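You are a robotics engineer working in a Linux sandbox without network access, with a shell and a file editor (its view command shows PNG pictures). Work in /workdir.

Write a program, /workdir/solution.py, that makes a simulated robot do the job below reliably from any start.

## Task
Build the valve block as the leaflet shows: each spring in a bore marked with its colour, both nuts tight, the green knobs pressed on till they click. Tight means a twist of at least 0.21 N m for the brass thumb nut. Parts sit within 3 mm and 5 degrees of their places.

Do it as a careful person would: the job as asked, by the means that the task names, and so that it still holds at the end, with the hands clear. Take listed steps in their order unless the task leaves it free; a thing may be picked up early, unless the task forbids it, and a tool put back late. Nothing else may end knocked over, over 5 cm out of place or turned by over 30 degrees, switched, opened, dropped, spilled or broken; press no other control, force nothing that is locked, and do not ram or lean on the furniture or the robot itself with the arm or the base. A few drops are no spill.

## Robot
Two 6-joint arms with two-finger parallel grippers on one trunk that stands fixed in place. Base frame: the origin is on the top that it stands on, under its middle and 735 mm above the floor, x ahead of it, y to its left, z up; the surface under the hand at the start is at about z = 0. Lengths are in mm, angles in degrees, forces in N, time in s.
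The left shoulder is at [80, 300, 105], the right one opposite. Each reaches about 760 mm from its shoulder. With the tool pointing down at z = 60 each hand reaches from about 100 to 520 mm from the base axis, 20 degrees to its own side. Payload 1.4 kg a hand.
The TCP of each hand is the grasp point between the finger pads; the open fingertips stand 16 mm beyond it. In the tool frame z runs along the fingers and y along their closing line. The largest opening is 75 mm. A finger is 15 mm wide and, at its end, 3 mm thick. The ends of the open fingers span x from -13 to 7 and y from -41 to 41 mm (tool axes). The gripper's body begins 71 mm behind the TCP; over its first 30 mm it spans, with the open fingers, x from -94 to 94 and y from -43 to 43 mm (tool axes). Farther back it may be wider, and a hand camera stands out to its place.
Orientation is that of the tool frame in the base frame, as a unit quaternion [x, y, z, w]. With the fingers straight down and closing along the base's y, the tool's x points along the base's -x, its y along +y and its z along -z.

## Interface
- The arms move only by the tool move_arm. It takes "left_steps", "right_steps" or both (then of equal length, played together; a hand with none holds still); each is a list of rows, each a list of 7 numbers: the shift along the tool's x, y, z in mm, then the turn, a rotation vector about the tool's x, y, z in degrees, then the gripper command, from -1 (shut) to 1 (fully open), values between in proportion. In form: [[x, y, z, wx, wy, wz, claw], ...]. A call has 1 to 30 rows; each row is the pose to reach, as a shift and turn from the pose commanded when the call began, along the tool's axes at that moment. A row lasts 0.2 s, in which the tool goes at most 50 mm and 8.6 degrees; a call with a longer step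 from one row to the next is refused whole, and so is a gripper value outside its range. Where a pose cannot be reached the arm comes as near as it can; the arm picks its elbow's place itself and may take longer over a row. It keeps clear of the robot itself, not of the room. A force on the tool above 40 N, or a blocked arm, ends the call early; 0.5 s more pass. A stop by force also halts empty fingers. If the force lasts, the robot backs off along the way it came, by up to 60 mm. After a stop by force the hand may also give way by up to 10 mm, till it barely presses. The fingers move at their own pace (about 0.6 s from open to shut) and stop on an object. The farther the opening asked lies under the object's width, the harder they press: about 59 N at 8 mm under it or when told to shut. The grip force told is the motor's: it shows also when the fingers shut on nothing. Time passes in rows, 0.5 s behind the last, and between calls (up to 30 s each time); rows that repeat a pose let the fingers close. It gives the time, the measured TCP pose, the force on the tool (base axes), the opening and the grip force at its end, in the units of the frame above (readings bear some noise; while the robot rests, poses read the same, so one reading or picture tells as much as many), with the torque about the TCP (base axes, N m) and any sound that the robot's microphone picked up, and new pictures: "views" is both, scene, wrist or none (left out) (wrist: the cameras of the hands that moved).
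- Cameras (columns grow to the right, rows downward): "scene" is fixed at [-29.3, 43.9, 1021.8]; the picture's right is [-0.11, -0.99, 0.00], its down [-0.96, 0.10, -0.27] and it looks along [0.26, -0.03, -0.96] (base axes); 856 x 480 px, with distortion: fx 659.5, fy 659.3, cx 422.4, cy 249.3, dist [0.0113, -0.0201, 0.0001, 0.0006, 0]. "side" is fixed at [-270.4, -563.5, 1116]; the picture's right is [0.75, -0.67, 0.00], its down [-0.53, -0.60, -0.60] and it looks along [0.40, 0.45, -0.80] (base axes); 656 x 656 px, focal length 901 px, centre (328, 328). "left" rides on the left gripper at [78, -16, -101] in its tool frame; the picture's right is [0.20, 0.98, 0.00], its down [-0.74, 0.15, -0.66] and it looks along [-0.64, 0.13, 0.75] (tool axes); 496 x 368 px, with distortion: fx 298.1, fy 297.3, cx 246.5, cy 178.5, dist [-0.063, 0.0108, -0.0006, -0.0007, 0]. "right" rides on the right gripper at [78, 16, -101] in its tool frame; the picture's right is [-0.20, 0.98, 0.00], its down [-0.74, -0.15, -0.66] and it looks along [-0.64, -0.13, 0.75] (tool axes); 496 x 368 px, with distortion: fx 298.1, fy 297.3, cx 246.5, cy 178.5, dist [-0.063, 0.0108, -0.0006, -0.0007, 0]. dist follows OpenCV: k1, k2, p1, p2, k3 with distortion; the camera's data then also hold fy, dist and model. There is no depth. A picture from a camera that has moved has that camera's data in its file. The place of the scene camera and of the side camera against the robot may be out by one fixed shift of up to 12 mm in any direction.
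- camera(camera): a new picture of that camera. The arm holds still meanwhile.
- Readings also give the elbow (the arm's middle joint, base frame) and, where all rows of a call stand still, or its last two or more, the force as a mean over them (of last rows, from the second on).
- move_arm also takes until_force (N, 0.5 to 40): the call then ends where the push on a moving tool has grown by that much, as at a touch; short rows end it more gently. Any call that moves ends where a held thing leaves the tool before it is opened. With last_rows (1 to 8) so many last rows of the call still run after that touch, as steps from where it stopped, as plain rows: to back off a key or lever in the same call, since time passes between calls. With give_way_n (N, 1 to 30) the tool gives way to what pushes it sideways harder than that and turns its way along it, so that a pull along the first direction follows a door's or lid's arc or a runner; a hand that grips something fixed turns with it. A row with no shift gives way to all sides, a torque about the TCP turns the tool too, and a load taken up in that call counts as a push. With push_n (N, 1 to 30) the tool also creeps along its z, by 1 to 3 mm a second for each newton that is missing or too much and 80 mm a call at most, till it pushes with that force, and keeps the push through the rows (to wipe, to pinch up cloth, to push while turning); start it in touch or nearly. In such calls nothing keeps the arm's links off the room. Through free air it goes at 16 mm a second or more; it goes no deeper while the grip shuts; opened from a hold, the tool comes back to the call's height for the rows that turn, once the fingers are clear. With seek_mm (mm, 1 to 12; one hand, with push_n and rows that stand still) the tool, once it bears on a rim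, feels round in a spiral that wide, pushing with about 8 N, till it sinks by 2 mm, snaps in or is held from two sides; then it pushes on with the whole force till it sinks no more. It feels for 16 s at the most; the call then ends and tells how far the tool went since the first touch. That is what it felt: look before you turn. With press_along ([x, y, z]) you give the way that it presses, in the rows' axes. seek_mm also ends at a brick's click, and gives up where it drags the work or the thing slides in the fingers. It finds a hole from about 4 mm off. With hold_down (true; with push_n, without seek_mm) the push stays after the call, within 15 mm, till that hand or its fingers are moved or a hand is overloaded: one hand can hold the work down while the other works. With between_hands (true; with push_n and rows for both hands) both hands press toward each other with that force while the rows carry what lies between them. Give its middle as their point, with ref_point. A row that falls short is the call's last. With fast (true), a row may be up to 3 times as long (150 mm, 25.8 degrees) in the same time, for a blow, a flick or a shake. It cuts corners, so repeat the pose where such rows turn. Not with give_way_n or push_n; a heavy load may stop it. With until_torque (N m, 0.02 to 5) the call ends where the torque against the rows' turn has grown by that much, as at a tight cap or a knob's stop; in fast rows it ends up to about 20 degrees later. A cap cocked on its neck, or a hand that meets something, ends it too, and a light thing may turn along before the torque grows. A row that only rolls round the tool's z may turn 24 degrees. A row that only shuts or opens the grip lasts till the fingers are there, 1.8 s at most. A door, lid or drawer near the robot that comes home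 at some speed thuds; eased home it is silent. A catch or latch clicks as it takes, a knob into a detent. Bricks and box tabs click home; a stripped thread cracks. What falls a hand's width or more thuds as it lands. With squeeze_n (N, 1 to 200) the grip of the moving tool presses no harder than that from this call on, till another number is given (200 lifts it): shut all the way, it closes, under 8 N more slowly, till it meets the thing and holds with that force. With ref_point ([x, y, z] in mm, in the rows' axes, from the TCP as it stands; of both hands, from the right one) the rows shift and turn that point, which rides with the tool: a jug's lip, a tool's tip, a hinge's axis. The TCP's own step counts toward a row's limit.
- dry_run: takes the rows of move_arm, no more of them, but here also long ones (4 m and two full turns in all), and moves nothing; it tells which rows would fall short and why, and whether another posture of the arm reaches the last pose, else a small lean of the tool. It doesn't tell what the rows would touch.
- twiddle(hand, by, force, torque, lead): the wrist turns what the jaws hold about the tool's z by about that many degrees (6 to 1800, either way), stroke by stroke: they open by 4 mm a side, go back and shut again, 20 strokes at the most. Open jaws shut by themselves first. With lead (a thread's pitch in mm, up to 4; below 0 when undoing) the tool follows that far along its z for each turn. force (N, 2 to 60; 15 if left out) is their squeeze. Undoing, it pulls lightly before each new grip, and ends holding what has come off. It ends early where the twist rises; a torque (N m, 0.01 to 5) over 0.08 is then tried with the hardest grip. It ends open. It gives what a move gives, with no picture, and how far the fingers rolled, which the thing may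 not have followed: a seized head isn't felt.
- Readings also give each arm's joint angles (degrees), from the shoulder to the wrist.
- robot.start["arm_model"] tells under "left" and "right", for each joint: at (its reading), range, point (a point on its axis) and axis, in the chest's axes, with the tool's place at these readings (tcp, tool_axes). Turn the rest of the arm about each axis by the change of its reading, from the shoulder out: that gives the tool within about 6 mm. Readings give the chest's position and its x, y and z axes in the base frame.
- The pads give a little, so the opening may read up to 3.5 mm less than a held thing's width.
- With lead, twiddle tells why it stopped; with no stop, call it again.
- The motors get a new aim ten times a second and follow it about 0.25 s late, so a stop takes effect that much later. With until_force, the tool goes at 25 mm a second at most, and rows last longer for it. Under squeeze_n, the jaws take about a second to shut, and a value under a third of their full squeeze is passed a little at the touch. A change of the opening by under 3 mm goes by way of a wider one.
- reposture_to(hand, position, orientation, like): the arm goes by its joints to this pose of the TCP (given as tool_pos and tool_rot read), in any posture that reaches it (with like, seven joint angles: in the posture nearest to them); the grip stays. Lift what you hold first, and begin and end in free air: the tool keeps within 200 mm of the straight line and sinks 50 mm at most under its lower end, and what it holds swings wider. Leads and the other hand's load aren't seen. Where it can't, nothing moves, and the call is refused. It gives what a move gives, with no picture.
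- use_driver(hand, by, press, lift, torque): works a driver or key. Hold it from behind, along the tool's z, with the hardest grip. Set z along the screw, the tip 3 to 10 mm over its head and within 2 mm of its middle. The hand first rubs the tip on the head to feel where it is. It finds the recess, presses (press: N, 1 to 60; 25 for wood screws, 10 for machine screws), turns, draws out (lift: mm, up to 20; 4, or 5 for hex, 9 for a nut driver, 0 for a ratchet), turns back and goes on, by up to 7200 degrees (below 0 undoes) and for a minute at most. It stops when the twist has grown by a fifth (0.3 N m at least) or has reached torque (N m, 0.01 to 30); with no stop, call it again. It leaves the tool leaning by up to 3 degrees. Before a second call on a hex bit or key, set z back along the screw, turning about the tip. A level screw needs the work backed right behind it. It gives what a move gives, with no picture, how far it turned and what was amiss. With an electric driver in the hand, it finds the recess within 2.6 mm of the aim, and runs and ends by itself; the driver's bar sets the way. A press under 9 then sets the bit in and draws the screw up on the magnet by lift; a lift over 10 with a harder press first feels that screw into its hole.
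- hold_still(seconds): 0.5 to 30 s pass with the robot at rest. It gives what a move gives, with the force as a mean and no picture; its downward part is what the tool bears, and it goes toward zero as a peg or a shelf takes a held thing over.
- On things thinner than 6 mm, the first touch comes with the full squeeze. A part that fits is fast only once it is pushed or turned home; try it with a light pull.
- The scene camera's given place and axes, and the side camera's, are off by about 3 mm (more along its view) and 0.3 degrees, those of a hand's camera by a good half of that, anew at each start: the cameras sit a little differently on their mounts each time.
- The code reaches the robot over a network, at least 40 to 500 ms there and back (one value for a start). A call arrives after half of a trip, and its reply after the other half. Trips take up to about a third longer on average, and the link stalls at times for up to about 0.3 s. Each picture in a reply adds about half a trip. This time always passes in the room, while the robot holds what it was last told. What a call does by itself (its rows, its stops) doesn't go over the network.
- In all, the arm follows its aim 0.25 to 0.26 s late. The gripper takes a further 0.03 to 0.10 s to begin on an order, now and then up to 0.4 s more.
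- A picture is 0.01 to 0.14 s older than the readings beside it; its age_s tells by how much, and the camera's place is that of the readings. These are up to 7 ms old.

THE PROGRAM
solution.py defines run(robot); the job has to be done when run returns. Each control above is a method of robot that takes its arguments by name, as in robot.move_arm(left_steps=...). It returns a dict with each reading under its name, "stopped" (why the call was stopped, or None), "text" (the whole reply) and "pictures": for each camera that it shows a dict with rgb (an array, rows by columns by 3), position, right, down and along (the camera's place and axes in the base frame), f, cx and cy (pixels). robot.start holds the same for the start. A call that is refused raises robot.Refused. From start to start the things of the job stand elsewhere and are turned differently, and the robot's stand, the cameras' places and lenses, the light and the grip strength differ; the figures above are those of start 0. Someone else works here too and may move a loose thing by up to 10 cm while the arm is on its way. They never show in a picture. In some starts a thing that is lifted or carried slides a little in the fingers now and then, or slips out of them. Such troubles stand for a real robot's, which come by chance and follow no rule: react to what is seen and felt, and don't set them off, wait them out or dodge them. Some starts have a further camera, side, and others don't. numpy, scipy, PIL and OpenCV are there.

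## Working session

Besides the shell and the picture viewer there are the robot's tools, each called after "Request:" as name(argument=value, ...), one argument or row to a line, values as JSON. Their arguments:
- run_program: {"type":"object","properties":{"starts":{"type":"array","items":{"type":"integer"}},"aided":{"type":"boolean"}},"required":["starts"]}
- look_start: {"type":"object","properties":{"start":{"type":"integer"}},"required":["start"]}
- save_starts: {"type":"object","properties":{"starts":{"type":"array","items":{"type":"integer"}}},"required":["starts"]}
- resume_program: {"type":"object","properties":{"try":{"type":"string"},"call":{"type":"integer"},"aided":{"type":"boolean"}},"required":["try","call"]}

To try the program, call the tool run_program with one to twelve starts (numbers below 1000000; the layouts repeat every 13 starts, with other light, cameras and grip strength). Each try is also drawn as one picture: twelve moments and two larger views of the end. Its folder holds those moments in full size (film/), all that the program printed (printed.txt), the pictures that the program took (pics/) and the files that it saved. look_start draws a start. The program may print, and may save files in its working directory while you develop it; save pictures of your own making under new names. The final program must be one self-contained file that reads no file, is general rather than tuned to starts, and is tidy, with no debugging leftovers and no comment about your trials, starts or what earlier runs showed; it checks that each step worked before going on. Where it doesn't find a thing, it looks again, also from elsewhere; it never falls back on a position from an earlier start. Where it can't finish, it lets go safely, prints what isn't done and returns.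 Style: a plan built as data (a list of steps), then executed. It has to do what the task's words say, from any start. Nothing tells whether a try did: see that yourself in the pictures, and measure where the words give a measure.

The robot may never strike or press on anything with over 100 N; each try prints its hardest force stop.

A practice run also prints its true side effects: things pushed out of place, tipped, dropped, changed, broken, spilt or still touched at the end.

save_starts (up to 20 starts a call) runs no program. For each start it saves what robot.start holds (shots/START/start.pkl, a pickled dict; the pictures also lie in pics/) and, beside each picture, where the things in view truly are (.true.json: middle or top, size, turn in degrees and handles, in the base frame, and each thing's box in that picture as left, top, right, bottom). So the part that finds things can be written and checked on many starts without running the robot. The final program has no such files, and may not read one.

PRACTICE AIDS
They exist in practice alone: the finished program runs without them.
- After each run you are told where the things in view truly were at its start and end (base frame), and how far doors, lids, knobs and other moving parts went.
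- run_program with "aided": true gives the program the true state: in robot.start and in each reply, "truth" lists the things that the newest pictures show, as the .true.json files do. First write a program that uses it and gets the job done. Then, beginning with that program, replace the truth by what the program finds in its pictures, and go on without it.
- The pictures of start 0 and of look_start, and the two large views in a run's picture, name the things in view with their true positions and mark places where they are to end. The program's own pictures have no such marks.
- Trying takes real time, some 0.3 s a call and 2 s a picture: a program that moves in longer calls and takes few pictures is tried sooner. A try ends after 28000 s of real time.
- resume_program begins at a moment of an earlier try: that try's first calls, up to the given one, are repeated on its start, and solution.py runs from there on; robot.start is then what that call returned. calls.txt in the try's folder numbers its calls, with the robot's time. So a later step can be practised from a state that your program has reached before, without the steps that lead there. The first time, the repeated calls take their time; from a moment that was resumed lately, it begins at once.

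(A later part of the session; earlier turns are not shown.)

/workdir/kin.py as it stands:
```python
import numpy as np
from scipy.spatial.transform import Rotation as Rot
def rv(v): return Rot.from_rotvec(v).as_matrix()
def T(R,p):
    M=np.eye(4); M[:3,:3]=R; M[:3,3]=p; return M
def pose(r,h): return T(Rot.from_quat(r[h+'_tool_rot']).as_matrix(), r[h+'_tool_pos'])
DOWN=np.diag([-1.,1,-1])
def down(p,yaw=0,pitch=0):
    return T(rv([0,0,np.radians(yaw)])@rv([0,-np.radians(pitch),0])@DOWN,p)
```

```bash
cd /workdir && cat src/g_search.py src/h_parts.py src/i_bench.py
```

```text
# ---------------------------------------------------------------- searching the bench

class Grid:
    """Cells on the bench between two corners."""

    def __init__(self, low, high, cell):
        self.low, self.cell = np.array(low, float), cell
        self.x, self.y = (np.arange(a, b, cell) for a, b in zip(low, high))
        self.shape = (len(self.x), len(self.y))

    def points(self, z, window=(slice(None), slice(None))):
        return np.stack(np.broadcast_arrays(self.x[window[0], None], self.y[None, window[1]], float(z)), -1)

    def index(self, P):
        return tuple(np.clip(np.round((P[..., k] - self.low[k]) / self.cell), 0, self.shape[k] - 1).astype(int) for k in (0, 1))

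    def window(self, view):
        """The cells that a picture may show, no more than 55 degrees from straight below its camera."""
        w, h = view.size
        eye = view.pose[:3, 3]
        corners = view.on_plane(np.array([(0, 0), (w, 0), (0, h), (w, h), (w / 2, 0)], float), 0.0)
        corners = np.clip(np.vstack([corners, eye]), eye - 1.43 * eye[2], eye + 1.43 * eye[2])
        return tuple(slice(a, b + 1) for a, b in zip(self.index(corners.min(0)), self.index(corners.max(0))))


class Plane:
    """A picture laid onto a level plane, for taking means over rings."""

    def __init__(self, view, grid, window, z):
        self.view, self.grid, self.window, self.z = view, grid, window, z
        rows, columns = (w.stop - w.start for w in window)
        x, y = (grid.low[k] + grid.cell * (window[k].start + 4 * np.arange(-(-n // 4)) + 1.5) for k, n in enumerate((rows, columns)))
        coarse = view.project(np.stack(np.broadcast_arrays(x[:, None], y, float(z)), -1)).astype(np.float32)
        self.uv = cv2.resize(coarse, None, fx=4, fy=4, interpolation=cv2.INTER_LINEAR)[:rows, :columns]
        self.seen, self.laid = self.lay(view.free), {}

    def at(self, z):
        return Plane(self.view, self.grid, self.window, z)

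    def lay(self, image):
        return cv2.remap(image, self.uv, None, cv2.INTER_LINEAR)

    def mean(self, channel, inner, outer, power=1):
        """The mean of a channel over a ring about each cell; what the picture does not show counts as usual."""
        if channel not in self.laid:
            image = self.view.channel(channel)
            self.laid[channel] = np.where(self.seen > 0.9, self.lay(image), np.median(image[:180:6, ::6]))
        r = np.arange(-int(outer / self.grid.cell), int(outer / self.grid.cell) + 1) * self.grid.cell
        r = np.hypot(r[:, None], r)
        kernel = np.clip(np.minimum(r - inner + 3 * (inner == 0), outer - r) / self.grid.cell + 0.5, 0, 1)
        return cv2.filter2D(self.laid[channel] ** power, -1, (kernel / kernel.sum()).astype(np.float32))

    def scatter(self, channel, inner, outer):
        return np.sqrt(np.maximum(self.mean(channel, inner, outer, 2) - self.mean(channel, inner, outer) ** 2, 0))


def least(*terms):
    return np.clip(np.minimum.reduce(terms), 0, 1)


def liner_score(top):
    rim, warmth = top.mean("sheen", 8.5, 11), top.mean("warmth", 8.5, 11)
    return least((rim - top.mean("sheen", 0, 6)) / 25, (rim - top.mean("sheen", 14, 17)) / 12,
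                 (top.mean("warmth", 14, 17) - warmth) / 22, (26 - warmth) / 10)


def knob_score(top):
    green, around = top.mean("greenness", 0, 8), top.mean("greenness", 16, 20)
    return least(green / 0.1, (green - around) / 0.15, 2 - 3 * top.scatter("greenness", 0, 8) / np.maximum(green, 1e-3))


def nut_score(top):
    brass = top.mean("brassness", 6, 10.5)
    return least((brass - top.mean("brassness", 17, 20)) / 0.12, 2 - 5 * top.scatter("brassness", 6, 10.5) / np.maximum(brass, 1e-3),
                 2 - top.scatter("brassness", 17, 20) / 0.03)


def spring_score(top, channel, level):
    middle = top.at(top.z - 6)
    colour, around = middle.mean(channel, 0, 6), middle.mean(channel, 14, 18)
    return least((colour - level) / 0.1, (colour - around) / 0.15, 2 - middle.scatter(channel, 14, 18) / 0.05)


def spool_score(top):
    planes = [top.at(top.z - drop) for drop in (4, 20, 36)]
    return least(*[(plane.mean("brassness", 0, 3) - 0.11) / 0.06 for plane in planes],
                 top.at(top.z - 48).mean("cork", 11, 16) / 0.4)


def mosaic(views, grid, z, channel):
    """Per cell: the sum of a channel over the pictures, and how many of them show the cell."""
    total, count = np.zeros(grid.shape, np.float32), np.zeros(grid.shape, np.float32)
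    for view in views:
        window = grid.window(view)
        plane = Plane(view, grid, window, z)
        total[window] += plane.lay(view.channel(channel)) * plane.seen
        count[window] += plane.seen
    return total, count


def search_plate(image, grid):
    """The best place for a plate's shape in a map of its colour: (score, x, y, yaw)."""
    r = np.arange(-int(135 / grid.cell), int(135 / grid.cell) + 1) * grid.cell
    best = (0.0, 0.0, 0.0, 0.0)
    for yaw in np.radians(np.arange(0, 180, 3)):
        along = np.abs(r[:, None] * math.cos(yaw) + r * math.sin(yaw))
        across = np.abs(r * math.cos(yaw) - r[:, None] * math.sin(yaw))
        inside = (along < HALF_LENGTH - 2) & (across < HALF_WIDTH - 2) & ((across > 12) | (along > 70))
        around = (along < HALF_LENGTH + 14) & (across < HALF_WIDTH + 14) & ((along > HALF_LENGTH + 4) | (across > HALF_WIDTH + 4))
        score = cv2.filter2D(image, -1, (inside / inside.sum() - 1.5 * around / around.sum()).astype(np.float32),
                             borderType=cv2.BORDER_REPLICATE)
        i, j = np.unravel_index(score.argmax(), grid.shape)
        best = max(best, (float(score[i, j]), grid.x[i], grid.y[j], yaw))
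    return best


def search(views, grid, z, score, radius):
    """Where the pictures agree that a thing's top is, on the plane z: a list of (score, x, y), best first."""
    total, count = np.zeros(grid.shape, np.float32), np.zeros(grid.shape, np.float32)
    for view in views:
        window = grid.window(view)
        if min(w.stop - w.start for w in window) < 10:
            continue
        plane = Plane(view, grid, window, z)
        seen = cv2.erode(plane.seen, np.ones((int(1.6 * radius / grid.cell) | 1,) * 2)) > 0.99
        value = score(plane) * seen
        total[window] += (0.9 * cv2.dilate(value, np.ones((int(5 / grid.cell) | 1,) * 2)) + 0.1 * value) * seen
        count[window] += seen
    total = cv2.GaussianBlur(total / (count + 0.3), (0, 0), 1.5 / grid.cell)
    found = []
    while total.max() > 0.15 and len(found) < 12:
        i, j = np.unravel_index(total.argmax(), grid.shape)
        found.append((float(total[i, j]), grid.x[i], grid.y[j]))
        cv2.circle(total, (int(j), int(i)), int(max(1.6 * radius, 15) / grid.cell), 0, -1)
    return found
# ---------------------------------------------------------------- the parts
# A part's frame lies in the middle of its foot, z up.

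LINER_TOP, STEM_TOP = 2.0, 39.5


def liner_outline(eye):
    front = ring(40)[ring(40) @ unit(eye * (1, 1, 0)) > 0.3]
    outline = Outline()
    for z in (6.0, 22.0, 38.0):
        outline.add(12.5 * front + z * UP, UP, "light", DARK_LINE, front)
    return outline.circle((0, 0, 42.2), 7.95, 24, "light", 1).circle((0, 0, 42.2), 12.25, 30, "warmth", 1)


def spool_outline(eye):
    return Outline().cylinder(eye, 30, 62.2, 3.6, "brass", ends=(False, True))


def whole_spool_outline(eye):
    return spool_outline(eye).cylinder(eye, 0.8, 24.5, 7.4, "brass", ends=(True, False))


def gasket_outline(eye):
    outline = plate_edges(Outline(), 1.5, "red", -1)
    for x in BORES:
        outline.circle((x, 0, 1.5), 13.3, 24, "red", 1)
    for x in STUDS:
        outline.circle((x, 0, 1.5), 4.6, 12, "red", 1)
    return outline


def cover_outline(eye):
    outline = plate_edges(Outline(), 12.0, "sheen", -1)
    for x in (*BORES, *STUDS):
        outline.circle((x, 0, 12.0), 5.9, 14, "light", 0)
    return outline


class Kind:
    """steps: (height of the top, radius) of each round section, or None for a plate; rest: where its foot lies when
    it waits; score: how a picture laid on the plane of its top is judged; tips: how far above its foot the
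    fingertips hold it, with that squeeze; mouth: how far above the body's top its foot meets its seat's rim."""

    def __init__(self, name, count, height, weight, steps, rest, score, outline, tips, squeeze, mouth):
        self.name, self.count, self.height, self.weight, self.steps = name, count, height, weight, steps
        self.rest, self.score, self.outline, self.tips, self.squeeze, self.mouth = rest, score, outline, tips, squeeze, mouth
        self.radius = max(r for _, r in steps) if steps else HALF_WIDTH
        self.width = 2 * steps[-1][1] if steps else 2 * HALF_WIDTH


def spring_kind(colour, level):
    return Kind(colour + " spring", 2, 18.0, 0.0, [(18.0, 7.0)], 20.0, lambda top: spring_score(top, colour + "ness", level),
                lambda eye: Outline().cylinder(eye, 0.5, 16, 6.85, colour), 11.0, 35.0, LINER_TOP)


KINDS = {kind.name: kind for kind in (
    Kind("liner", 4, 44.0, 0.8, [(44.0, 12.5)], 0.0, liner_score, liner_outline, 28.0, 50.0, 0.0),
    spring_kind("red", 0.15), spring_kind("blue", 0.0),
    Kind("spool", 4, 63.0, 0.4, [(25.0, 7.5), (63.0, 3.5)], 5.0, spool_score, spool_outline, 40.0, 40.0, LINER_TOP),
    Kind("gasket", 1, 2.0, 0.3, None, 14.0, None, gasket_outline, -2.5, 25.0, STUD_HEIGHT),
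    Kind("cover", 1, 12.0, 3.0, None, 0.0, None, cover_outline, 2.5, 60.0, STEM_TOP),
    Kind("nut", 2, 10.0, 0.3, [(10.0, 14.0)], 0.0, lambda top: nut_score(top.at(top.z - 2)),
         lambda eye: Outline().cylinder(eye, 1, 9.5, 13.9, "brass"), 2.5, 40.0, STUD_HEIGHT),
    Kind("knob", 4, 15.0, 0.1, [(15.0, 11.0)], 0.0, lambda top: knob_score(top.at(top.z - 6)),
         lambda eye: Outline().cylinder(eye, 0.3, 13.2, 10.75, "green"), 3.0, 50.0, STEM_TOP))}


class Part:
    def __init__(self, kind, pose):
        self.kind, self.pose, self.weight = kind, pose, kind.weight
        self.seat = None

    @property
    def middle(self):
        return apply(self.pose, (0, 0, self.kind.height / 2))

    def solids(self):
        if not self.kind.steps:
            return [solid(self.pose @ shift(z=self.kind.height / 2), HALF_LENGTH, HALF_WIDTH, self.kind.height / 2)]
        return [solid(self.pose @ shift(z=top / 2), 0, 0, top / 2, radius) for top, radius in self.kind.steps]

    def balls(self):
        """Points on its skin, in its own frame, as balls of no size."""
        if self.kind.steps:
            points = np.vstack([ring(8) * radius + (0, 0, z) for top, radius in self.kind.steps for z in (0, top / 2, top)])
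        else:
            points = np.array([(x, y, z) for x in np.linspace(-HALF_LENGTH, HALF_LENGTH, 15)
                               for y in (-HALF_WIDTH, 0, HALF_WIDTH) for z in (0, self.kind.height)])
        return np.c_[points, np.zeros(len(points))]


class Body:
    """The valve body, and the colour that each bore is marked with."""

    def __init__(self, pose, colours):
        self.pose, self.colours = pose, colours

    def solids(self):
        return [solid(self.pose @ shift(z=-BODY_HEIGHT / 2), HALF_LENGTH, HALF_WIDTH + 3, BODY_HEIGHT / 2)] + [
            solid(self.pose @ shift(x, 0, STUD_HEIGHT / 2), 0, 0, STUD_HEIGHT / 2, 4.0) for x in STUDS]
# ---------------------------------------------------------------- the bench, and ways across it

BENCH = ((-130.0, -900.0), (720.0, 900.0))
CORK_HEIGHT, STRANGER_HEIGHT = 20.0, 55.0
ARM_PLATES = [solid(shift(*arm_base(hand)[:2], 2), 37, 102, 2) for hand in HANDS]


def disc(radius, cell):
    return cv2.getStructuringElement(cv2.MORPH_ELLIPSE, (2 * int(round(radius / cell)) + 1,) * 2)


class Bench:
    """What is known to stand on the bench: the body, the parts, and a height map of everything else."""

    def __init__(self, arms):
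        self.arms, self.body, self.parts = arms, None, []
        self.grid = Grid(*BENCH, 5.0)
        self.bare = self.field = None

    def chart(self, views):
        """Whatever is neither bare wood nor a known thing gets a height: racks are low, small strangers taller,
        and the large ones, leaflets among them, rise from their edge as steeply as a leaflet leans."""
        grid = self.grid
        wood = (mosaic(views, grid, 0.0, "wood")[0] > 0.7).astype(np.uint8)
        _, labels, stats, _ = cv2.connectedComponentsWithStats(cv2.erode(wood, np.ones((3, 3))), connectivity=4)
        self.bare = (cv2.dilate((labels == 1 + stats[1:, 4].argmax()).astype(np.uint8), np.ones((7, 7))) & wood) > 0
        cork, count = mosaic(views, grid, 16.0, "cork")
        cork = cv2.morphologyEx((cork > 0.5 * count + 0.01).astype(np.uint8), cv2.MORPH_CLOSE, disc(10, grid.cell))
        beside = cv2.dilate(self.bare.astype(np.uint8), disc(55, grid.cell)) > 0
        cork = (cork > 0) & ~self.bare & beside
        known = distances(grid.points(2.0).reshape(-1, 3), self.footprints()).reshape(grid.shape) < 13
        strange = ~self.bare & ~known & (cv2.dilate(cork.astype(np.uint8), disc(10, grid.cell)) == 0)
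        strange = ndimage.binary_opening(strange, np.ones((2, 2))).astype(np.uint8)
        _, labels, stats, _ = cv2.connectedComponentsWithStats(strange)
        depth = (cv2.distanceTransform(strange, cv2.DIST_L2, 5) - 0.5) * grid.cell
        slope = np.minimum(1.9 * depth + 3, np.where(grid.x[:, None] > 380, 290, 110))
        height = np.where(stats[labels, 4] * grid.cell ** 2 > 200 ** 2, slope, STRANGER_HEIGHT) * strange
        self.height = np.maximum(height, CORK_HEIGHT * cork)
        levels = (np.arange(66) + 0.5) * grid.cell
        self.field = (ndimage.distance_transform_edt(levels > self.height[..., None]) - 0.5).astype(np.float32) * grid.cell

    def footprints(self):
        out = []
        for s in MAST[:1] + ARM_PLATES + [s for thing in [self.body] + self.parts for s in thing.solids()]:
            flat = solid(frame(rot_z(math.atan2(s[3], s[0])), (s[9], s[10], 0)), s[12], s[13], 50, s[15])
            out.append(flat)
        return out

    def bare_spots(self, clearance, every=5):
        """Places on bare wood with nothing within clearance."""
        cells = self.grid.points(0.0)[::every, ::every]
        spots = cells[cv2.distanceTransform(self.bare.astype(np.uint8), cv2.DIST_L2, 5)[::every, ::every] * self.grid.cell > clearance]
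        return spots[distances(spots, self.footprints()) > clearance]

    def obstacles(self, arm, skip=(), alone=False):
        """Everything solid; with alone, of the other arm only its foot."""
        other = self.arms["left" if arm.hand == "right" else "right"]
        things = [t for t in [self.body] + self.parts if t is not None and t not in skip and t is not arm.held]
        return np.array(MAST + ARM_PLATES + arm_solids(other.hand, other.q)[:1 if alone else None]
                        + [s for t in things for s in t.solids()])

    def from_strangers(self, points):
        if self.field is None:
            return points[:, 2] - 80.0
        cells = np.c_[points[:, :2] - self.grid.low, points[:, 2] - self.grid.cell / 2] / self.grid.cell
        above = np.maximum(points[:, 2] - self.field.shape[2] * self.grid.cell, 0)
        return ndimage.map_coordinates(self.field, cells.T, order=1, mode="nearest") + above

    def room(self, arm, q, balls, obstacles):
        """How far the arm at q, with these balls for its hand and load, stays from everything but the bare bench."""
        F, links = arm.pose_at(q), link_balls(arm.hand, q)
        P = np.vstack([apply(F, balls[:, :3]), apply(arm.stand, links[:, :3])])
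        radius = np.r_[balls[:, 3], links[:, 3]]
        if (P[:, 2] - radius).min() < 0.4:
            return -1.0
        own = distances(apply(inv(arm.stand), P[:len(balls)]), own_solids(arm.hand, q)) - balls[:, 3]
        return float(min((np.minimum(distances(P, obstacles), self.from_strangers(P)) - radius).min(), own.min()))

    def way(self, arm, goal, margin=18.0):
        """Joint angles along a free way to the posture goal, or None."""
        balls, obstacles = arm.balls(), self.obstacles(arm)
        ends = [self.room(arm, q, balls, obstacles) for q in (arm.q, goal)]
        poses = [arm.pose_at(q) for q in (arm.q, goal)]

        def free(a, b):
            for q in arm.sweep(b, a, 0.5):
                F = arm.pose_at(q)
                need = min(margin, *[end - 2 + 0.15 * norm(gap(F, G) * (1, 1, 1, 80, 80, 80)) for end, G in zip(ends, poses)])
                lowest = (apply(F, balls[:, :3])[:, 2] - balls[:, 3]).min()
                if min(lowest, self.room(arm, q, balls, obstacles)) < need:
                    return False
            return True

        def raised(q, by):
            tucked = np.r_[q[0], np.radians([-30, 20, 84]), q[4:]]
            q = q + by * np.radians([0, -10, -6, 0, 0, 0]) if by < 3 else tucked
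            return np.clip(q, JOINT_LOW + arm.offset + 0.04, JOINT_HIGH + arm.offset - 0.04)

        routes = [[], [raised((arm.q + goal) / 2, 1)], [raised(arm.q, 1), raised(goal, 1)], [raised(arm.q, 2), raised(goal, 2)],
                  [raised(arm.q, 1), raised(arm.q, 3), raised(goal, 3), raised(goal, 1)]]
        chance = np.random.default_rng(0)
        for k in range(150):
            pair = [raised(q + chance.normal(0, (0.25, 0.2, 0.2, 0.2, 0.3, 0.7)), chance.uniform(0, 3.5)) for q in (arm.q, goal)]
            routes.append([pair[:1], pair[1:], pair][k % 3])
        for vias in routes:
            stops = [arm.q] + vias + [goal]
            if all(self.room(arm, q, balls, obstacles) > margin for q in vias) and all(map(free, stops, stops[1:])):
                return [q for a, b in zip(stops, stops[1:]) for q in arm.sweep(b, a)]
        return None

    def viewpoints(self, arm, target, ranges, pitches=(0, 15, 30), margin=25.0):
        """Free postures from which the hand's camera has a clear sight of target, a little ahead of the fingers."""
        balls, obstacles, found = arm.balls(), self.obstacles(arm), []
        eye = arm.mount[:3, 3]
        ray = unit(np.array([0.0, 0.0, 55.0]) - eye)
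        for reach in ranges:
            for pitch in np.radians(pitches):
                for yaw in np.radians(np.arange(0, 360, 15)):
                    F = tool_down((0, 0, 0), yaw, pitch)
                    F[:3, 3] = target - apply(F, eye + reach * ray)
                    q = arm.solve(F, 0.05)
                    if q is not None and self.room(arm, q, balls, obstacles) > margin:
                        sight = target + np.outer(np.arange(45, reach, 12), unit(apply(F, eye) - target))
                        if distances(sight, obstacles).min() > 3:
                            found.append(q)
        return found
```

```bash
cd /workdir && cat src/j_survey.py src/k_handle.py exp/dev.py exp/e5.py build.py
```

```text
# ---------------------------------------------------------------- looking round

# Postures of the left arm in degrees, without its first joint; the right arm's are their mirror images.
TUCKED, WIDE, OUTWARD = (-34, 26, 82, -36, 105), (-2, 0, 82, -35, 105), (-8, 2, 84, 0, 0)
PARKED = (100, (-5, 8, 80, 0, 0))
FIRST_ROUND = ([(turn, WIDE) for turn in (100, 70, 40, 10, -20, -45, -68)] + [(turn, OUTWARD) for turn in (-50, -15, 20, 55)]
               + [(turn, TUCKED) for turn in (-78, -45, -10, 30, 70, 115)])


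def posture(arm, turn, rest):
    s = SIDE[arm.hand]
    return np.radians(np.array([turn, *rest]) * (s, 1, 1, 1, s, s)) + arm.offset


class Scout:
    """Finds the body and the parts with the hands' cameras, and calibrates the arms on them."""

    def __init__(self, bench):
        self.bench, self.arms = bench, bench.arms
        self.views, self.sightings = [], []

    def go(self, arm, goal, look=False):
        other = self.arms["left" if arm.hand == "right" else "right"]
        if np.abs(other.q - posture(other, *PARKED))[:3].max() > 0.35:
            self.park(other)
        return arm.follow(self.bench.way(arm, goal), look=look)

    def park(self, arm):
        arm.follow(self.bench.way(arm, posture(arm, *PARKED)))

    def look_round(self):
        for arm in self.arms.values():
            arm.opening = 2.0
            arm.follow(arm.sweep(np.r_[arm.q[0], posture(arm, *PARKED)[1:]]))
            arm.follow(arm.sweep(posture(arm, *PARKED)))
        for arm in self.arms.values():
            self.views += [arm.follow(arm.sweep(posture(arm, *stop)), look=True) for stop in FIRST_ROUND]

    def note_body(self, view):
        """Searches a picture for the body, without help from earlier ones."""
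        found = search_body(view)
        if found:
            fit, colours = found
            if self.bench.body is None:
                self.bench.body = Body(frame(rot_z(yaw_of(fit.pose)), (*fit.pose[:2, 3], BODY_HEIGHT)), colours)
            if fit.pose[:3, 0] @ self.bench.body.pose[:3, 0] < 0:
                fit.pose = fit.pose @ frame(rot_z(math.pi))
            self.sightings.append(Sighting(view, self.bench.body, fit))
        return bool(found)

    def calibrated(self, arm):
        return any(s.view.arm is arm for s in self.sightings)

    def trusted_views(self):
        return [view for view in self.views if self.calibrated(view.arm)]

    def adjust(self):
        """Calibrates, fits the body anew in every picture that shows enough of it, and calibrates again."""
        body = self.bench.body
        calibrate(self.arms, self.sightings)
        views = self.trusted_views()
        self.sightings = [s for s in self.sightings if s.thing is not body]
        for view in views:
            replace_view(view)
            fit = fit_outline(view, body_outline(body.colours), body.pose, (8, 8, 8, 0.03, 0.03, 0.03))
            if fit.count > 50 and fit.share > 0.6:
                self.sightings.append(Sighting(view, body, fit))
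        calibrate(self.arms, self.sightings)
        for view in self.views:
            replace_view(view)

    def study_body(self, arm, count=6):
        """Close looks at the body from postures as unlike each other as can be had."""
        target = self.bench.body.pose[:3, 3]
        for ranges in ((210,), (300,), (400,), (480,)):
            choice = self.bench.viewpoints(arm, target, ranges, (0, 15, 30), 40.0)
            if len(choice) >= 3:
                break
        chosen = []
        while choice and len(chosen) < count:
            apart = [min([norm((q - p) * (2, 2, 2, 2, 2, 1)) for p in chosen] or [abs(q[5])]) for q in choice]
            chosen.append(choice.pop(int(np.argmax(apart))))
        for q in sorted(chosen, key=lambda q: -q[5] * SIDE[arm.hand]):
            self.views.append(self.go(arm, q, look=True))
            self.note_body(self.views[-1])
# ---------------------------------------------------------------- picking and placing

PINCH = np.array([-0.5, 0.0, 12.0])
TIP_CORNERS = np.array([(6.0, 0.0, 16.0), (-7.0, 0.0, 16.0)])
PITCHES = np.radians([0, 8, -8, 16, 25, -16, 35, 45])
PECKS = [(0, 0, 0), (0, 0, 0), (1.2, 0, 0), (-1.2, 0, 0), (0, 1.0, 0.006), (0, -1.0, -0.006), (0, 0, 0.01), (0, 0, -0.01),
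         (2.3, 0, 0), (-2.3, 0, 0), (1.2, 1.2, -0.006), (-1.2, -1.2, 0.006), (1.2, -1.2, 0), (-1.2, 1.2, 0), (3.4, 0, 0), (-3.4, 0, 0)]
YAWS = np.radians(np.arange(-180, 180, 10))


def grip_of(kind, pitch, along=0.0):
    """An upright part's pose in the tool frame, where the camera looks along the part's x."""
    R = rot_y(-pitch) @ DOWN
    height = kind.tips + ((PINCH - TIP_CORNERS) @ R[2]).max()
    return inv(frame(R, (along, 0, height) - R @ PINCH))


def turns_of(kind, pose):
    """The poses that look the same."""
    return [pose @ frame(rot_z(a)) for a in (YAWS if kind.steps else (0.0, math.pi))]


def gape(kind):
    return min(kind.width + 18.0, FULL_OPENING)


class Handler:
    """Picks parts up and sets them down."""

    def __init__(self, scout):
        self.scout, self.bench, self.arms = scout, scout.bench, scout.arms

    def stance(self, arm, kind, pose, grip, rises, obstacles, width):
        """How good it is for the hand to hold a part at pose, coming straight down: 0 where it can't be done."""
        tool = pose @ inv(grip)
        postures = [arm.solve(shift(z=rise) @ tool, 0.04) for rise in rises]
        if any(q is None for q in postures):
            return 0.0
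        balls = hand_balls(arm.hand, width)
        room = min(self.bench.room(arm, q, balls, obstacles) for q in postures)
        if room < 1.5:
            return 0.0
        ease = min(joint_margin(q - arm.offset) for q in postures)
        return min(room / 9, 1.0) * min(0.5 + ease / 0.3, 1.0) * (1 - 0.04 * abs(postures[0][5]) - 0.06 * abs(postures[0][4]))

    def rise_over(self, kind):
        return kind.height - kind.tips + 14.0

    def best_pick(self, arm, part, grip):
        obstacles, rise = self.bench.obstacles(arm, [part], alone=True), self.rise_over(part.kind)
        obstacles = near_solids(obstacles, part.middle, 500)
        return max(((self.stance(arm, part.kind, pose, grip, (0, rise / 2, max(rise, 25)), obstacles, gape(part.kind)), pose)
                    for pose in turns_of(part.kind, part.pose)), key=lambda s: s[0])

    def best_place(self, arm, part, grip, place, rises):
        obstacles = near_solids(self.bench.obstacles(arm, [part], alone=True), place[:3, 3], 500)
        found = []
        for pose in turns_of(part.kind, place):
            across = abs(pose[:3, 0] @ self.bench.body.pose[:3, 1]) if part.kind.steps else 1.0
            found.append((self.stance(arm, part.kind, pose, grip, rises, obstacles, part.kind.width + 8) * (0.5 + 0.5 * across), pose))
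        return max(found, key=lambda s: s[0])

    def plan_move(self, part, place, rises):
        """The best arm and grip for taking a part to a place: (merit, arm, grip, pose to pick at, pose to place at)."""
        best = (0.0,)
        for pitch in PITCHES:
            grip, liking = grip_of(part.kind, pitch), 1 - 0.6 * abs(pitch)
            for arm in filter(self.scout.calibrated, self.arms.values()):
                if liking > best[0]:
                    start, pick = self.best_pick(arm, part, grip)
                    if start * liking > best[0]:
                        end, put = self.best_place(arm, part, grip, place, rises)
                        best = max(best, (start * end * liking, arm, grip, pick, put), key=lambda s: s[0])
        return best

    # ------------------------------------------------------------ seeing

    def sight(self, part, view, reach=25.0):
        """The fit of a part that stands within reach of where it was, or None."""
        kind, at = part.kind, part.pose[:2, 3]
        if kind.steps:
            hits = search([view], Grid(at - reach - 25, at + reach + 25, 1.0), part.pose[2, 3] + kind.height, kind.score, kind.radius)
            hits = sorted((h for h in hits if norm(h[1:] - at) < reach and h[0] > 0.3), key=lambda h: norm(h[1:] - at))
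            starts = [frame(part.pose[:3, :3], (x, y, part.pose[2, 3])) for _, x, y in hits[:1]] + [part.pose]
            spread = (5, 5, 0.6, 0.005, 0.005, 0.001)
        else:
            starts = [part.pose @ shift(x, y) for x in (0, -6, 6) for y in (0, -6, 6)]
            spread = (10, 10, 3, 0.04, 0.04, 0.1)
        fit = max((fit_outline(view, kind.outline, start, spread, (7, 4, 2.5, 2)) for start in starts), key=lambda f: f.count)
        print("  sight", kind.name, round(fit.share, 2), fit.count, gap(part.pose, fit.pose)[:3], np.degrees(gap(part.pose, fit.pose)[3:]))  #dev
        return fit if fit.share > 0.4 and fit.count >= 20 else None

    def check_grip(self, arm, view, loose=1.0):
        """Corrects where the held part lies in the fingers."""
        kind, tool = arm.held.kind, arm.pose
        view = view.masked(gripper_mask(view, arm.mount, arm.width, 0, 0.0 if kind.steps else -45.0))
        spread = np.array((1.0, 0.25, 0.6, 0.003, 0.008, 0.002)) * loose
        R = np.kron(np.eye(2), tool[:3, :3])
        outline = whole_spool_outline if kind.name == "spool" else kind.outline
        fit = fit_outline(view, outline, tool @ arm.grip, R * spread ** 2 @ R.T, (6, 4, 2.5, 2))
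        d = gap(arm.grip, inv(tool) @ fit.pose)  #dev
        print("  grip", round(fit.share, 2), fit.count, d[:3], np.degrees(d[3:]), "w", arm.width)  #dev
        if fit.share > 0.4:
            arm.grip = inv(tool) @ fit.pose

    def body_in(self, view):
        """The body's pose as this picture has it."""
        body = self.bench.body
        covered = any(not part.kind.steps and part.seat is not None for part in self.bench.parts)
        fit = fit_outline(view, body_outline(body.colours, covered), body.pose, (1.5, 1.5, 1.0, 0.005, 0.005, 0.006))
        d = gap(body.pose, fit.pose)  #dev
        print("  body", round(fit.share, 2), fit.count, d[:3], np.degrees(d[3:]))  #dev
        return fit.pose if fit.count > 30 else body.pose

    # ------------------------------------------------------------ doing

    def pick(self, arm, part, grip, pose):
        kind = part.kind
        rise = shift(z=self.rise_over(kind))
        part.pose, arm.opening = pose, gape(kind)
        view = self.scout.go(arm, arm.solve(rise @ pose @ inv(grip)), look=True)
        fit = self.sight(part, view)
        if fit is None:
            raise Trouble("the %s is not where it was" % kind.name)
        part.pose = fit.pose
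        tool = part.pose @ inv(grip)
        arm.reach(rise @ tool, tool)
        arm.centre(tool, PINCH, within=1.0)
        print("  down miss", gap(arm.pose, tool)[:3], np.degrees(gap(arm.pose, tool)[3:]))  #dev
        arm.grasp(kind.squeeze)
        print("  width", arm.width, arm.reply[arm.hand + "_grasp_force"], gap(arm.pose, tool)[:3])  #dev
        if abs(arm.width - kind.width + 1) > 3.5:
            raise Trouble("the fingers missed the %s" % kind.name)
        actual = inv(arm.pose) @ part.pose
        arm.held, arm.grip = part, frame(rot_y(gap(grip, actual)[4]) @ grip[:3, :3], actual[:3, 3] * (1, 0, 1))
        self.check_grip(arm, arm.follow(arm.line(shift(z=25) @ arm.pose, 8.0), look=True))

    def foot(self, arm, seen):
        """Where the held part's foot is in the body's frame."""
        return (inv(seen) @ arm.pose @ arm.grip)[:3, 3]

    def enter(self, arm, seat, lead_in):
        """Brings the held part over its seat, a level frame on the body's top, and feels its foot lead_in deep past
        the rim. Gives the seat as the hand's camera has it."""
        kind, body = arm.held.kind, self.bench.body
        aside = shift(y=0.0 if kind.steps else self.side_step(arm, seat))
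        view = self.scout.go(arm, arm.solve(body.pose @ seat @ aside @ shift(z=kind.mouth + 14) @ inv(arm.grip)), look=True)
        self.check_grip(arm, view)
        seen = self.body_in(view) @ seat
        if not kind.steps:
            arm.reach(seen @ shift(z=kind.mouth + 12) @ inv(arm.grip), step=12.0)
        for k, (x, y, turn) in enumerate(PECKS):
            def at(z):
                return seen @ frame(rot_z(0 if kind.steps else turn), (x, y, z)) @ inv(arm.grip)

            view = arm.reach(self.above(arm, at(kind.mouth - 0.5))[0], step=5.0, look=kind.steps is not None and k < 2)
            if view:
                self.check_grip(arm, view, 0.6)
                seen = self.body_in(view) @ seat
            start, dip = self.above(arm, at(kind.mouth - 0.5))
            arm.centre(start, arm.grip[:3, 3], 0.0 if kind.steps else 100.0)
            path = [arm.q + dip / 2, arm.q + dip, arm.q + 1.3 * dip]
            print("  over miss", gap(arm.pose @ arm.grip, start @ arm.grip)[:3], np.degrees(gap(arm.pose, start)[5]))  #dev
            arm.follow(path + arm.line(at(kind.mouth - lead_in - 1), 2.5, arm.pose_at(path[-1])))
            foot = self.foot(arm, seen)
            print("  peck", k, foot, arm.reply[arm.hand + "_ft_force"])  #dev
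            if foot[2] < kind.mouth - 0.55 * lead_in:
                return seen @ shift(*foot[:2])
            if k == 0 and kind.steps and abs(foot[2] - kind.mouth) < 4:
                ray = arm.grip[:3, 3] - arm.mount[:3, 3]
                arm.grip = shift(*ray * 0.7 * (kind.mouth - 0.4 - foot[2]) / (arm.pose[2, :3] @ ray)) @ arm.grip
            arm.follow(arm.line(shift(z=max(kind.mouth + 3 - foot[2], 2)) @ arm.pose, 5.0))
        raise Trouble("the %s would not go in" % kind.name)

    def above(self, arm, goal):
        """A pose a little above goal from which the shoulder alone lowers the tool to it, and that turn."""
        q = arm.solve(goal, 0.0)
        if q is None:
            raise Trouble("the %s arm cannot reach its goal" % arm.hand)
        dip = np.eye(6)[1] * -3.5 / jacobian(arm.hand, q)[2, 1]
        return arm.pose_at(q - dip), dip

    def side_step(self, arm, seat):
        """How far to one side a plate is held so that the camera sees the body's flank past it."""
        pose = self.bench.body.pose @ seat
        obstacles, balls = self.bench.obstacles(arm, alone=True), arm.balls()
        for step in np.array([55, -55, 45, -45, 70, -70]) * np.sign(apply(inv(arm.grip), arm.mount[:3, 3])[1]):
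            q = arm.solve(pose @ shift(0, step, arm.held.kind.mouth + 14) @ inv(arm.grip))
            if q is not None and self.bench.room(arm, q, balls, obstacles) > 8:
                return float(step)
        return 0.0

    def let_go(self, arm, wider=8.0):
        part = arm.held
        part.pose = arm.pose @ arm.grip
        arm.held = arm.grip = None
        arm.opening = min(arm.width + wider, FULL_OPENING)
        arm.follow([arm.q], rest=True)
import pickle, traceback, zlib
np.set_printoptions(precision=2,suppress=True,linewidth=170)
class Logged:
    def __init__(self,robot):
        self.robot=robot; self.start=robot.start; self.Refused=robot.Refused; self.n=0
        self.f=open('log.pkl','wb'); self.put('start',{},robot.start)
    def put(self,name,kw,r):
        pickle.dump((name,kw,r),self.f); self.f.flush()
    def __getattr__(self,name):
        fn=getattr(self.robot,name)
        def call(**kw):
            r=fn(**kw); self.n+=1; self.put(name,kw,r); return r
        return call
def rough_parts(sc):
    b=sc.bench; V=sc.trusted_views(); G=Grid(*BENCH,2.); b.parts=[]
    for k in KINDS.values():
        if k.steps:
            for s,x,y in search(V,G,k.rest+k.height,k.score,k.radius)[:k.count]:
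                if s>.4: b.parts.append(Part(k,shift(x,y,k.rest)))
    G=Grid(*BENCH,4.)
    for name,ch in (('gasket','orange'),('cover','steel')):
        t,n=mosaic(V,G,16,ch); im=t/(n+1e-3)
        im[distances(G.points(25).reshape(-1,3),b.body.solids()).reshape(G.shape)<5]=0
        s,x,y,yaw=search_plate(im,G); b.parts.append(Part(KINDS[name],frame(rot_z(yaw),(x,y,KINDS[name].rest))))
    b.chart(V)
def survey(robot):
    arms={h:Arm(robot,h) for h in HANDS}; b=Bench(arms); sc=Scout(b)
    sc.look_round()
    for v in sc.views: sc.note_body(v)
    sc.adjust(); rough_parts(sc)
    for a in list(arms.values())[::-1]:
        sc.study_body(a); sc.adjust()
    rough_parts(sc)
    return sc
def save_state(sc,robot,tag):
    b=sc.bench
    arms={h:{k:v for k,v in a.__dict__.items() if k not in('robot','reply','held')} for h,a in sc.arms.items()}
    for h,a in sc.arms.items(): arms[h]['held']=b.parts.index(a.held) if a.held else None; arms[h]['cal']=sc.calibrated(a)
    st=dict(n=robot.n,arms=arms,body=(b.body.pose,b.body.colours),parts=[(p.kind.name,p.pose,p.seat) for p in b.parts],bare=b.bare,height=b.height)
    pickle.dump(st,open('state_%s.pkl'%tag,'wb')); print('[state',tag,'call',robot.n,']')
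def load_state(robot,path):
    st=pickle.load(open(path,'rb')); arms={}
    for h,d in st['arms'].items():
        a=Arm.__new__(Arm); a.__dict__.update(d); a.robot=robot; arms[h]=a
        if robot is not None: a.take_readings(robot.start)
    b=Bench(arms); sc=Scout(b); b.body=Body(*st['body']); b.bare=st['bare']; b.height=st['height']
    levels=(np.arange(66)+.5)*5; b.field=(ndimage.distance_transform_edt(levels>b.height[...,None])-.5).astype(np.float32)*5
    for n,P,seat in st['parts']: b.parts.append(Part(KINDS[n],P)); b.parts[-1].seat=seat
    for a in arms.values(): a.held=None if a.held is None else b.parts[a.held]
    sc.calibrated=lambda a:a.cal
    if robot is not None: robot.n=st['n']
    return sc
def fetch(h,name,x,depth):
    b=h.bench; K=KINDS[name]
    place=b.body.pose@shift(x,0,depth); rises=(0,(K.mouth+14-depth)/2,K.mouth+14-depth)
    for attempt in range(3):
        plans=[(h.plan_move(p,place,rises),p) for p in b.parts if p.kind.name==name and p.seat is None]
        plan,p=max(plans,key=lambda s:s[0][0]); print(name,x,np.array([s[0][0] for s in plans]))
        _,arm,grip,pick,put=plan; print('  ',arm.hand,p.pose[:3,3],'pitch',round(np.degrees(tilt_of(grip))),'yaw',np.degrees([yaw_of(pick),yaw_of(put)]))
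        try: h.pick(arm,p,grip,pick); break
        except Trouble as e:
            print(e); C=b.viewpoints(arm,p.middle,(280,),(0,15),25); v=sc_go(h,arm,min(C,key=lambda q:norm(q-arm.q)))
            at=p.pose[:2,3]; hits=search([v],Grid(at-140,at+140,2.),K.rest+K.height,K.score,K.radius)
            hits=[t for t in hits if all(o is p or norm(o.pose[:2,3]-t[1:])>15 for o in b.parts)]; print(hits[:2]); p.pose=shift(*hits[0][1:],K.rest)
    return arm,p,frame(rot_z(yaw_of(inv(b.body.pose)@put)),(x,0,0))
def sc_go(h,arm,q): return h.scout.go(arm,q,look=True)
def simple(h,name,k,foot,depth,lead):
    b=h.bench; x=BORES[k] if KINDS[name].steps else 0
    arm,p,seat=fetch(h,name,x,depth); seen=h.enter(arm,seat,lead); g=arm.grip
    arm.follow(arm.line(seen@shift(z=depth)@inv(g),5.)); print('  deep',h.foot(arm,seen),arm.reply[arm.hand+'_ft_force'])
    h.let_go(arm); p.seat=k; p.pose=b.body.pose@shift(x,0,foot)
    v=arm.follow(arm.line(shift(z=30)@arm.pose,10),look=True)
    if not p.kind.steps:
        f=fit_outline(v,p.kind.outline,p.pose,(2,2,4,.03,.03,.01),(8,6,4,2.5,2)); print('  lies',f.share,gap(p.pose,f.pose)[:3],np.degrees(gap(p.pose,f.pose)[3:]))
def run(robot):
    robot=Logged(robot); sc=survey(robot); b=sc.bench; save_state(sc,robot,'survey'); h=Handler(sc)
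    names=[('liner',-42,-22,7)]*4+[(c+' spring',-42,-7,7) for c in b.body.colours]+[('spool',-23.5,-22,7)]*4
    for i,(name,foot,depth,lead) in enumerate(names):
        simple(h,name,i%4,foot,depth,lead)
        if i%4==3: save_state(sc,robot,name.split()[-1])
import sys,glob
# usage: build.py main.py [last-letter]  -> solution.py
mods=sorted(glob.glob('src/*.py'))
main=sys.argv[1:]
txt=''.join(open(m).read().rstrip('\n')+'\n\n\n' for m in mods+main)
open('solution.py','w').write(txt.rstrip('\n')+'\n')
open('lib.py','w').write(''.join(open(m).read().rstrip('\n')+'\n\n\n' for m in mods))
```

```bash
cd /workdir && cat dv.py t33.py; ls; ls runs sv
```

```text
from lib import *
import pickle,glob,os
from scipy.optimize import least_squares
np.set_printoptions(precision=2,suppress=True,linewidth=170)
def load(d):
    if isinstance(d,int): d=glob.glob(f'runs/{d:03d}_*')[0]
    out=[]
    with open(d+'/log.pkl','rb') as f:
        while True:
            try: out.append(pickle.load(f))
            except Exception: return out
class Fake:
    def __init__(s,start): s.start=start
def views_of(L):
    arms={h:Arm(Fake(L[0][2]),h) for h in HANDS}; V=[]
    for n,(name,kw,r) in enumerate(L):
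        if 'left_tool_pos' in r:
            for a in arms.values(): a.take_readings(r)
        for h in HANDS:
            if n and h in r.get('pictures',{}):
                v=arms[h].view(r['pictures'][h]); v.n=n; v.width=arms[h].width; V.append(v)
    return arms,V
def sheet(ims,name='v/a.png',cols=4,scale=1):
    ims=[np.clip(i,0,255).astype(np.uint8) for i in ims]; ims=[cv2.cvtColor(i,cv2.COLOR_GRAY2RGB) if i.ndim==2 else i for i in ims]
    ims+=[ims[0]*0]*(-len(ims)%cols)
    W=np.vstack([np.hstack(ims[i:i+cols]) for i in range(0,len(ims),cols)])
    if scale!=1: W=cv2.resize(W,None,fx=scale,fy=scale,interpolation=cv2.INTER_AREA if scale<1 else cv2.INTER_CUBIC)
    cv2.imwrite(name,W[...,::-1])
def label(im,t,at=(4,14),c=(255,255,0)):
    im=np.ascontiguousarray(np.clip(im,0,255).astype(np.uint8)); cv2.putText(im,str(t),at,0,.5,c,1); return im
def draw_outline(image, view, outline, F, colour=(255, 255, 0), zoom=1):
    shape = outline(apply(inv(F),view.pose[:3,3])) if callable(outline) else outline
    for part in shape.parts:
        for u in view.project(apply(F, part[0])):
            if np.abs(u).max() < 3000:
                cv2.circle(image, tuple(int(a) for a in (u + 0.5) * zoom), 1 if zoom > 1 else 0, colour, -1)
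def ortho(V,x0,x1,y0,y1,z=0,res=1.0,how='median'):
    xs=np.arange(x1,x0,-res); ys=np.arange(y1,y0,-res); P=np.stack(list(np.meshgrid(xs,ys,indexing='ij'))+[np.full((len(xs),len(ys)),z)],-1)
    best=np.full(P.shape[:2],-1.); out=np.zeros(P.shape[:2]+(3,),np.float32)
    for v in V:
        uv=v.project(P); ok=v.sees(uv); sc=unit(v.pose[:3,3]-P)[...,2]*ok-(~ok)*5
        m=sc>best; out[m]=sample(v.rgb,uv[m]); best[m]=sc[m]
    return out
def replay(d,nsurvey=None):
    """calibrated scout from a log"""
    L=load(d); arms,V=views_of(L); b=Bench(arms); sc=Scout(b)
    tags=pickle.load(open(d+'/tags.pkl','rb')) if os.path.exists(d+'/tags.pkl') else []
    sc.views=[v for v in V if (not tags or v.n<tags[0][0])][:nsurvey]
    for v in sc.views: sc.note_body(v)
    sc.adjust(); sc.adjust()
    for v in V:
        replace_view(v); v.free=gripper_mask(v,v.arm.mount,v.width)
    return L,sc,V,tags
def crop(v,p,half=50,zoom=3,im=None):
    u=v.project(np.asarray(p,float)); M=np.array([[zoom,0,(half-u[0])*zoom],[0,zoom,(half-u[1])*zoom]])
    return cv2.warpAffine(v.rgb if im is None else im,M,(int(2*half*zoom),)*2,flags=cv2.INTER_CUBIC)
def closeups():
    D=pickle.load(open('close.pkl','rb'))
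    for s,k,P,v in D: v.rgb=v.rgb.astype(np.float32); v.free=v.free.astype(np.float32)
    return D
def residuals(v,o,F,reach=3):
    out=[]
    for part in o.parts:
        at,uv,n,w=match_edges(v,Outline([part]),inv(v.pose)@F,reach); m=w>.5
        if m.sum()<2: out.append(np.nan); continue
        P=apply(F,at[m]); out.append(np.median(((uv[m]-v.project(P))*n[m]).sum(1)*np.linalg.norm(P-v.pose[:3,3],axis=1)/298))
    return out
def track(d,first=0,last=999):
    """per call: commanded minus read joints (deg)"""
    L=load(d); cmd={h:read_pose(L[0][2],h) for h in HANDS}; arms={h:Arm(Fake(L[0][2]),h) for h in HANDS}; prev={h:arms[h].read for h in HANDS}
    for n,(name,kw,r) in enumerate(L):
        if name=='reposture_to': cmd[kw['hand']]=frame(Rotation.from_quat(kw['orientation']).as_matrix(),kw['position'])
        if name!='move_arm': continue
        for h in HANDS:
            if h+'_steps' in kw:
                s=np.array(kw[h+'_steps'][-1]); cmd[h]=cmd[h]@frame(rot(np.radians(s[3:6])),s[:3]); arms[h].take_readings(r)
                q=inverse(h,cmd[h])
                if first<=n<=last: print(n,h[0],len(kw[h+'_steps']),'t%.1f'%r['time'],'moved',np.degrees(arms[h].read-prev[h]),'lag',np.degrees(q-arms[h].read),'w',r[h+'_width'],r['stopped'] or '')
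                prev[h]=arms[h].read
def chart_image(b,zoom=3,x0=-130,x1=640,y0=-720,y1=720):
    H=b.height; im=np.zeros(H.shape+(3,),np.uint8); im[:]=(90,90,90); im[b.bare]=(200,180,140); im[H==20]=(150,80,40)
    m=(H>0)&(H!=20); im[m]=np.c_[np.clip(H[m]*2,0,255),0*H[m],np.full(m.sum(),120)]
    im=np.ascontiguousarray(cv2.resize(im,None,fx=zoom,fy=zoom,interpolation=cv2.INTER_NEAREST))
    px=lambda p:(int((p[1]-b.grid.low[1])/5*zoom+zoom/2),int((p[0]-b.grid.low[0])/5*zoom+zoom/2))
    C={'liner':(255,255,255),'red spring':(255,0,0),'blue spring':(0,0,255),'spool':(255,200,0),'nut':(255,255,0),'knob':(0,200,0),'gasket':(255,100,0),'cover':(0,255,255)}
    for p in b.parts+[b.body]:
        k=getattr(p,'kind',None)
        if k and k.steps: cv2.circle(im,px(p.pose[:3,3]),int(k.radius/5*zoom),C[k.name],-1)
        else: cv2.polylines(im,[np.array([px(apply(p.pose,(x,y,0))) for x,y in((116,25),(116,-25),(-116,-25),(-116,25))])],True,C[k.name] if k else (0,0,0),2)
    a,c=px((x0,y0)),px((x1,y1)); return im[a[1]:c[1],a[0]:c[0]][::-1,::-1]
import json
def truth(s): return json.load(open(glob.glob(f'shots/{s%13}/pics/*scene*.true.json')[0]))['things']
def surveyed(d,nv=34):
    L=load(d); arms,V=views_of(L); b=Bench(arms); sc=Scout(b); sc.views=V[:nv]
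    for v in sc.views: sc.note_body(v)
    sc.adjust(); return L,sc,V
from dv import *
import re
runs=sorted(glob.glob('runs/008_*'))+['runs/007_start0']+sorted(glob.glob('runs/009_*'))+['runs/011_start2','runs/011_start3','runs/013_start15']
out=[]
for d in runs:
    s=int(d.split('start')[1]); L,sc,V=surveyed(d,26 if d<'runs/009' else 34)
    V=sc.trusted_views(); G=Grid(*BENCH,2.); hits=search(V,G,44,liner_score,12.5)
    T=[np.array(t['centre'][:2]) for t in truth(s) if 'liner' in t['name']]
    sco=[max([h[0] for h in hits if norm(h[1:]-t)<8] or [0]) for t in T]; false=[h for h in hits if min(norm(h[1:]-t) for t in T)>12]
    print(d,np.array(sco),'false',[(round(h[0],2),int(h[1]),int(h[2])) for h in false[:3]])
    for v in V:
        v.cache={}; v.rgb=v.rgb.astype(np.float16); v.free=v.free.astype(np.uint8); v.hand=v.arm.hand; del v.arm
    pickle.dump((s,V,sc.bench.body.pose,sc.bench.body.colours),open('sv/%s.pkl'%d[5:],'wb'))
D.pkl
build.py
close.pkl
dv.py
exp
fits.pkl
kin.py
lib.py
pics
runs
shots
solution.py
src
start0
sv
t1.py
t10.py
t11.py
t12.py
t13.py
t14.py
t15.py
t16.py
t17.py
t18.py
t19.py
t2.py
t20.py
t21.py
t22.py
t23.py
t24.py
t25.py
t26.py
t27.py
t28.py
t29.py
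t3.py
t30.py
t31.py
t32.py
t33.py
t4.py
t5.py
t6.py
t7.py
t8.py
t9.py
v
runs:
002_start2
003_start2
004_start2
005_start2
007_start0
008_start1
008_start10
008_start11
008_start12
008_start2
008_start3
008_start4
008_start5
008_start6
008_start7
008_start8
008_start9
009_start0
009_start10
009_start11
009_start4
009_start5
009_start8
010_start11
010_start2
011_start2
011_start3
012_start2
012_start3
013_start11
013_start15
013_start2

sv:
007_start0.pkl
008_start1.pkl
008_start10.pkl
008_start11.pkl
008_start12.pkl
008_start2.pkl
008_start3.pkl
008_start4.pkl
008_start5.pkl
008_start6.pkl
008_start7.pkl
008_start8.pkl
008_start9.pkl
009_start0.pkl
009_start10.pkl
009_start11.pkl
009_start4.pkl
009_start5.pkl
009_start8.pkl
011_start2.pkl
011_start3.pkl
013_start15.pkl
```

View /workdir/start0/pics/000_scene.png

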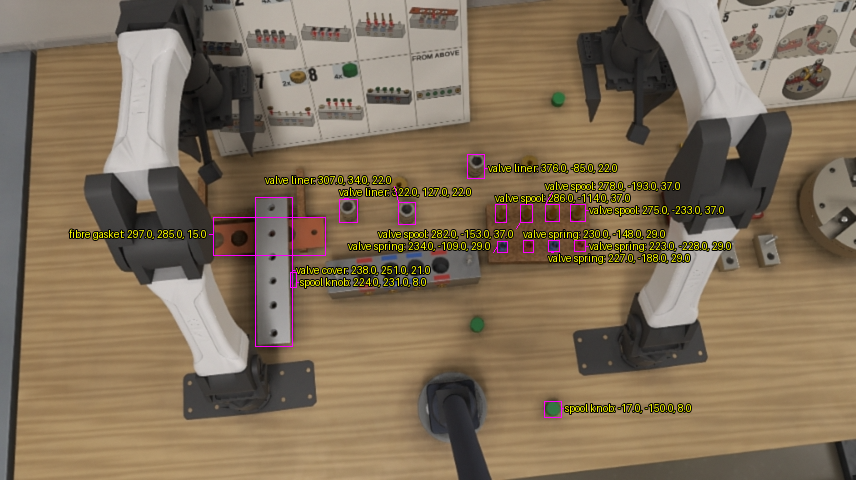

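```bash
cd /workdir && mkdir -p old && mv t[0-9]*.py D.pkl fits.pkl kin.py old/ 2>/dev/null; cp old/t33.py . ; python3 build.py exp/dev.py exp/e5.py; tail -30 runs/013_start2/printed.txt; du -sh runs; df -h /workdir | tail -1
```

```text
Traceback (most recent call last):
  File "solution.py", line 1618, in run
    robot=Logged(robot); sc=survey(robot); b=sc.bench; save_state(sc,robot,'survey'); h=Handler(sc)
                            ~~~~~~^^^^^^^
  File "solution.py", line 1571, in survey
    if sc.calibrated(a): sc.feel_bench(a)
                         ~~~~~~~~~~~~~^^^
  File "solution.py", line 1329, in feel_bench
    arm.follow(arm.line(shift(z=-depth) @ F, 4.0))
    ~~~~~~~~~~^^^^^^^^^^^^^^^^^^^^^^^^^^^^^^^^^^^^
  File "solution.py", line 673, in follow
    reply = self.play(aims, look, **options)
  File "solution.py", line 651, in play
    raise Trouble("the %s arm was stopped: %s" % (self.hand, reply["stopped"] or "out of reach"))
<run_path>.Trouble: the left arm was stopped: stopped in row 11 (left hand): the force on the tool passed its limit at 40 N (the readings are from after the stop); the commanded pose is now the measured one
1.5G	runs
/dev/vda        252G  3.8G   78G   5% /
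```

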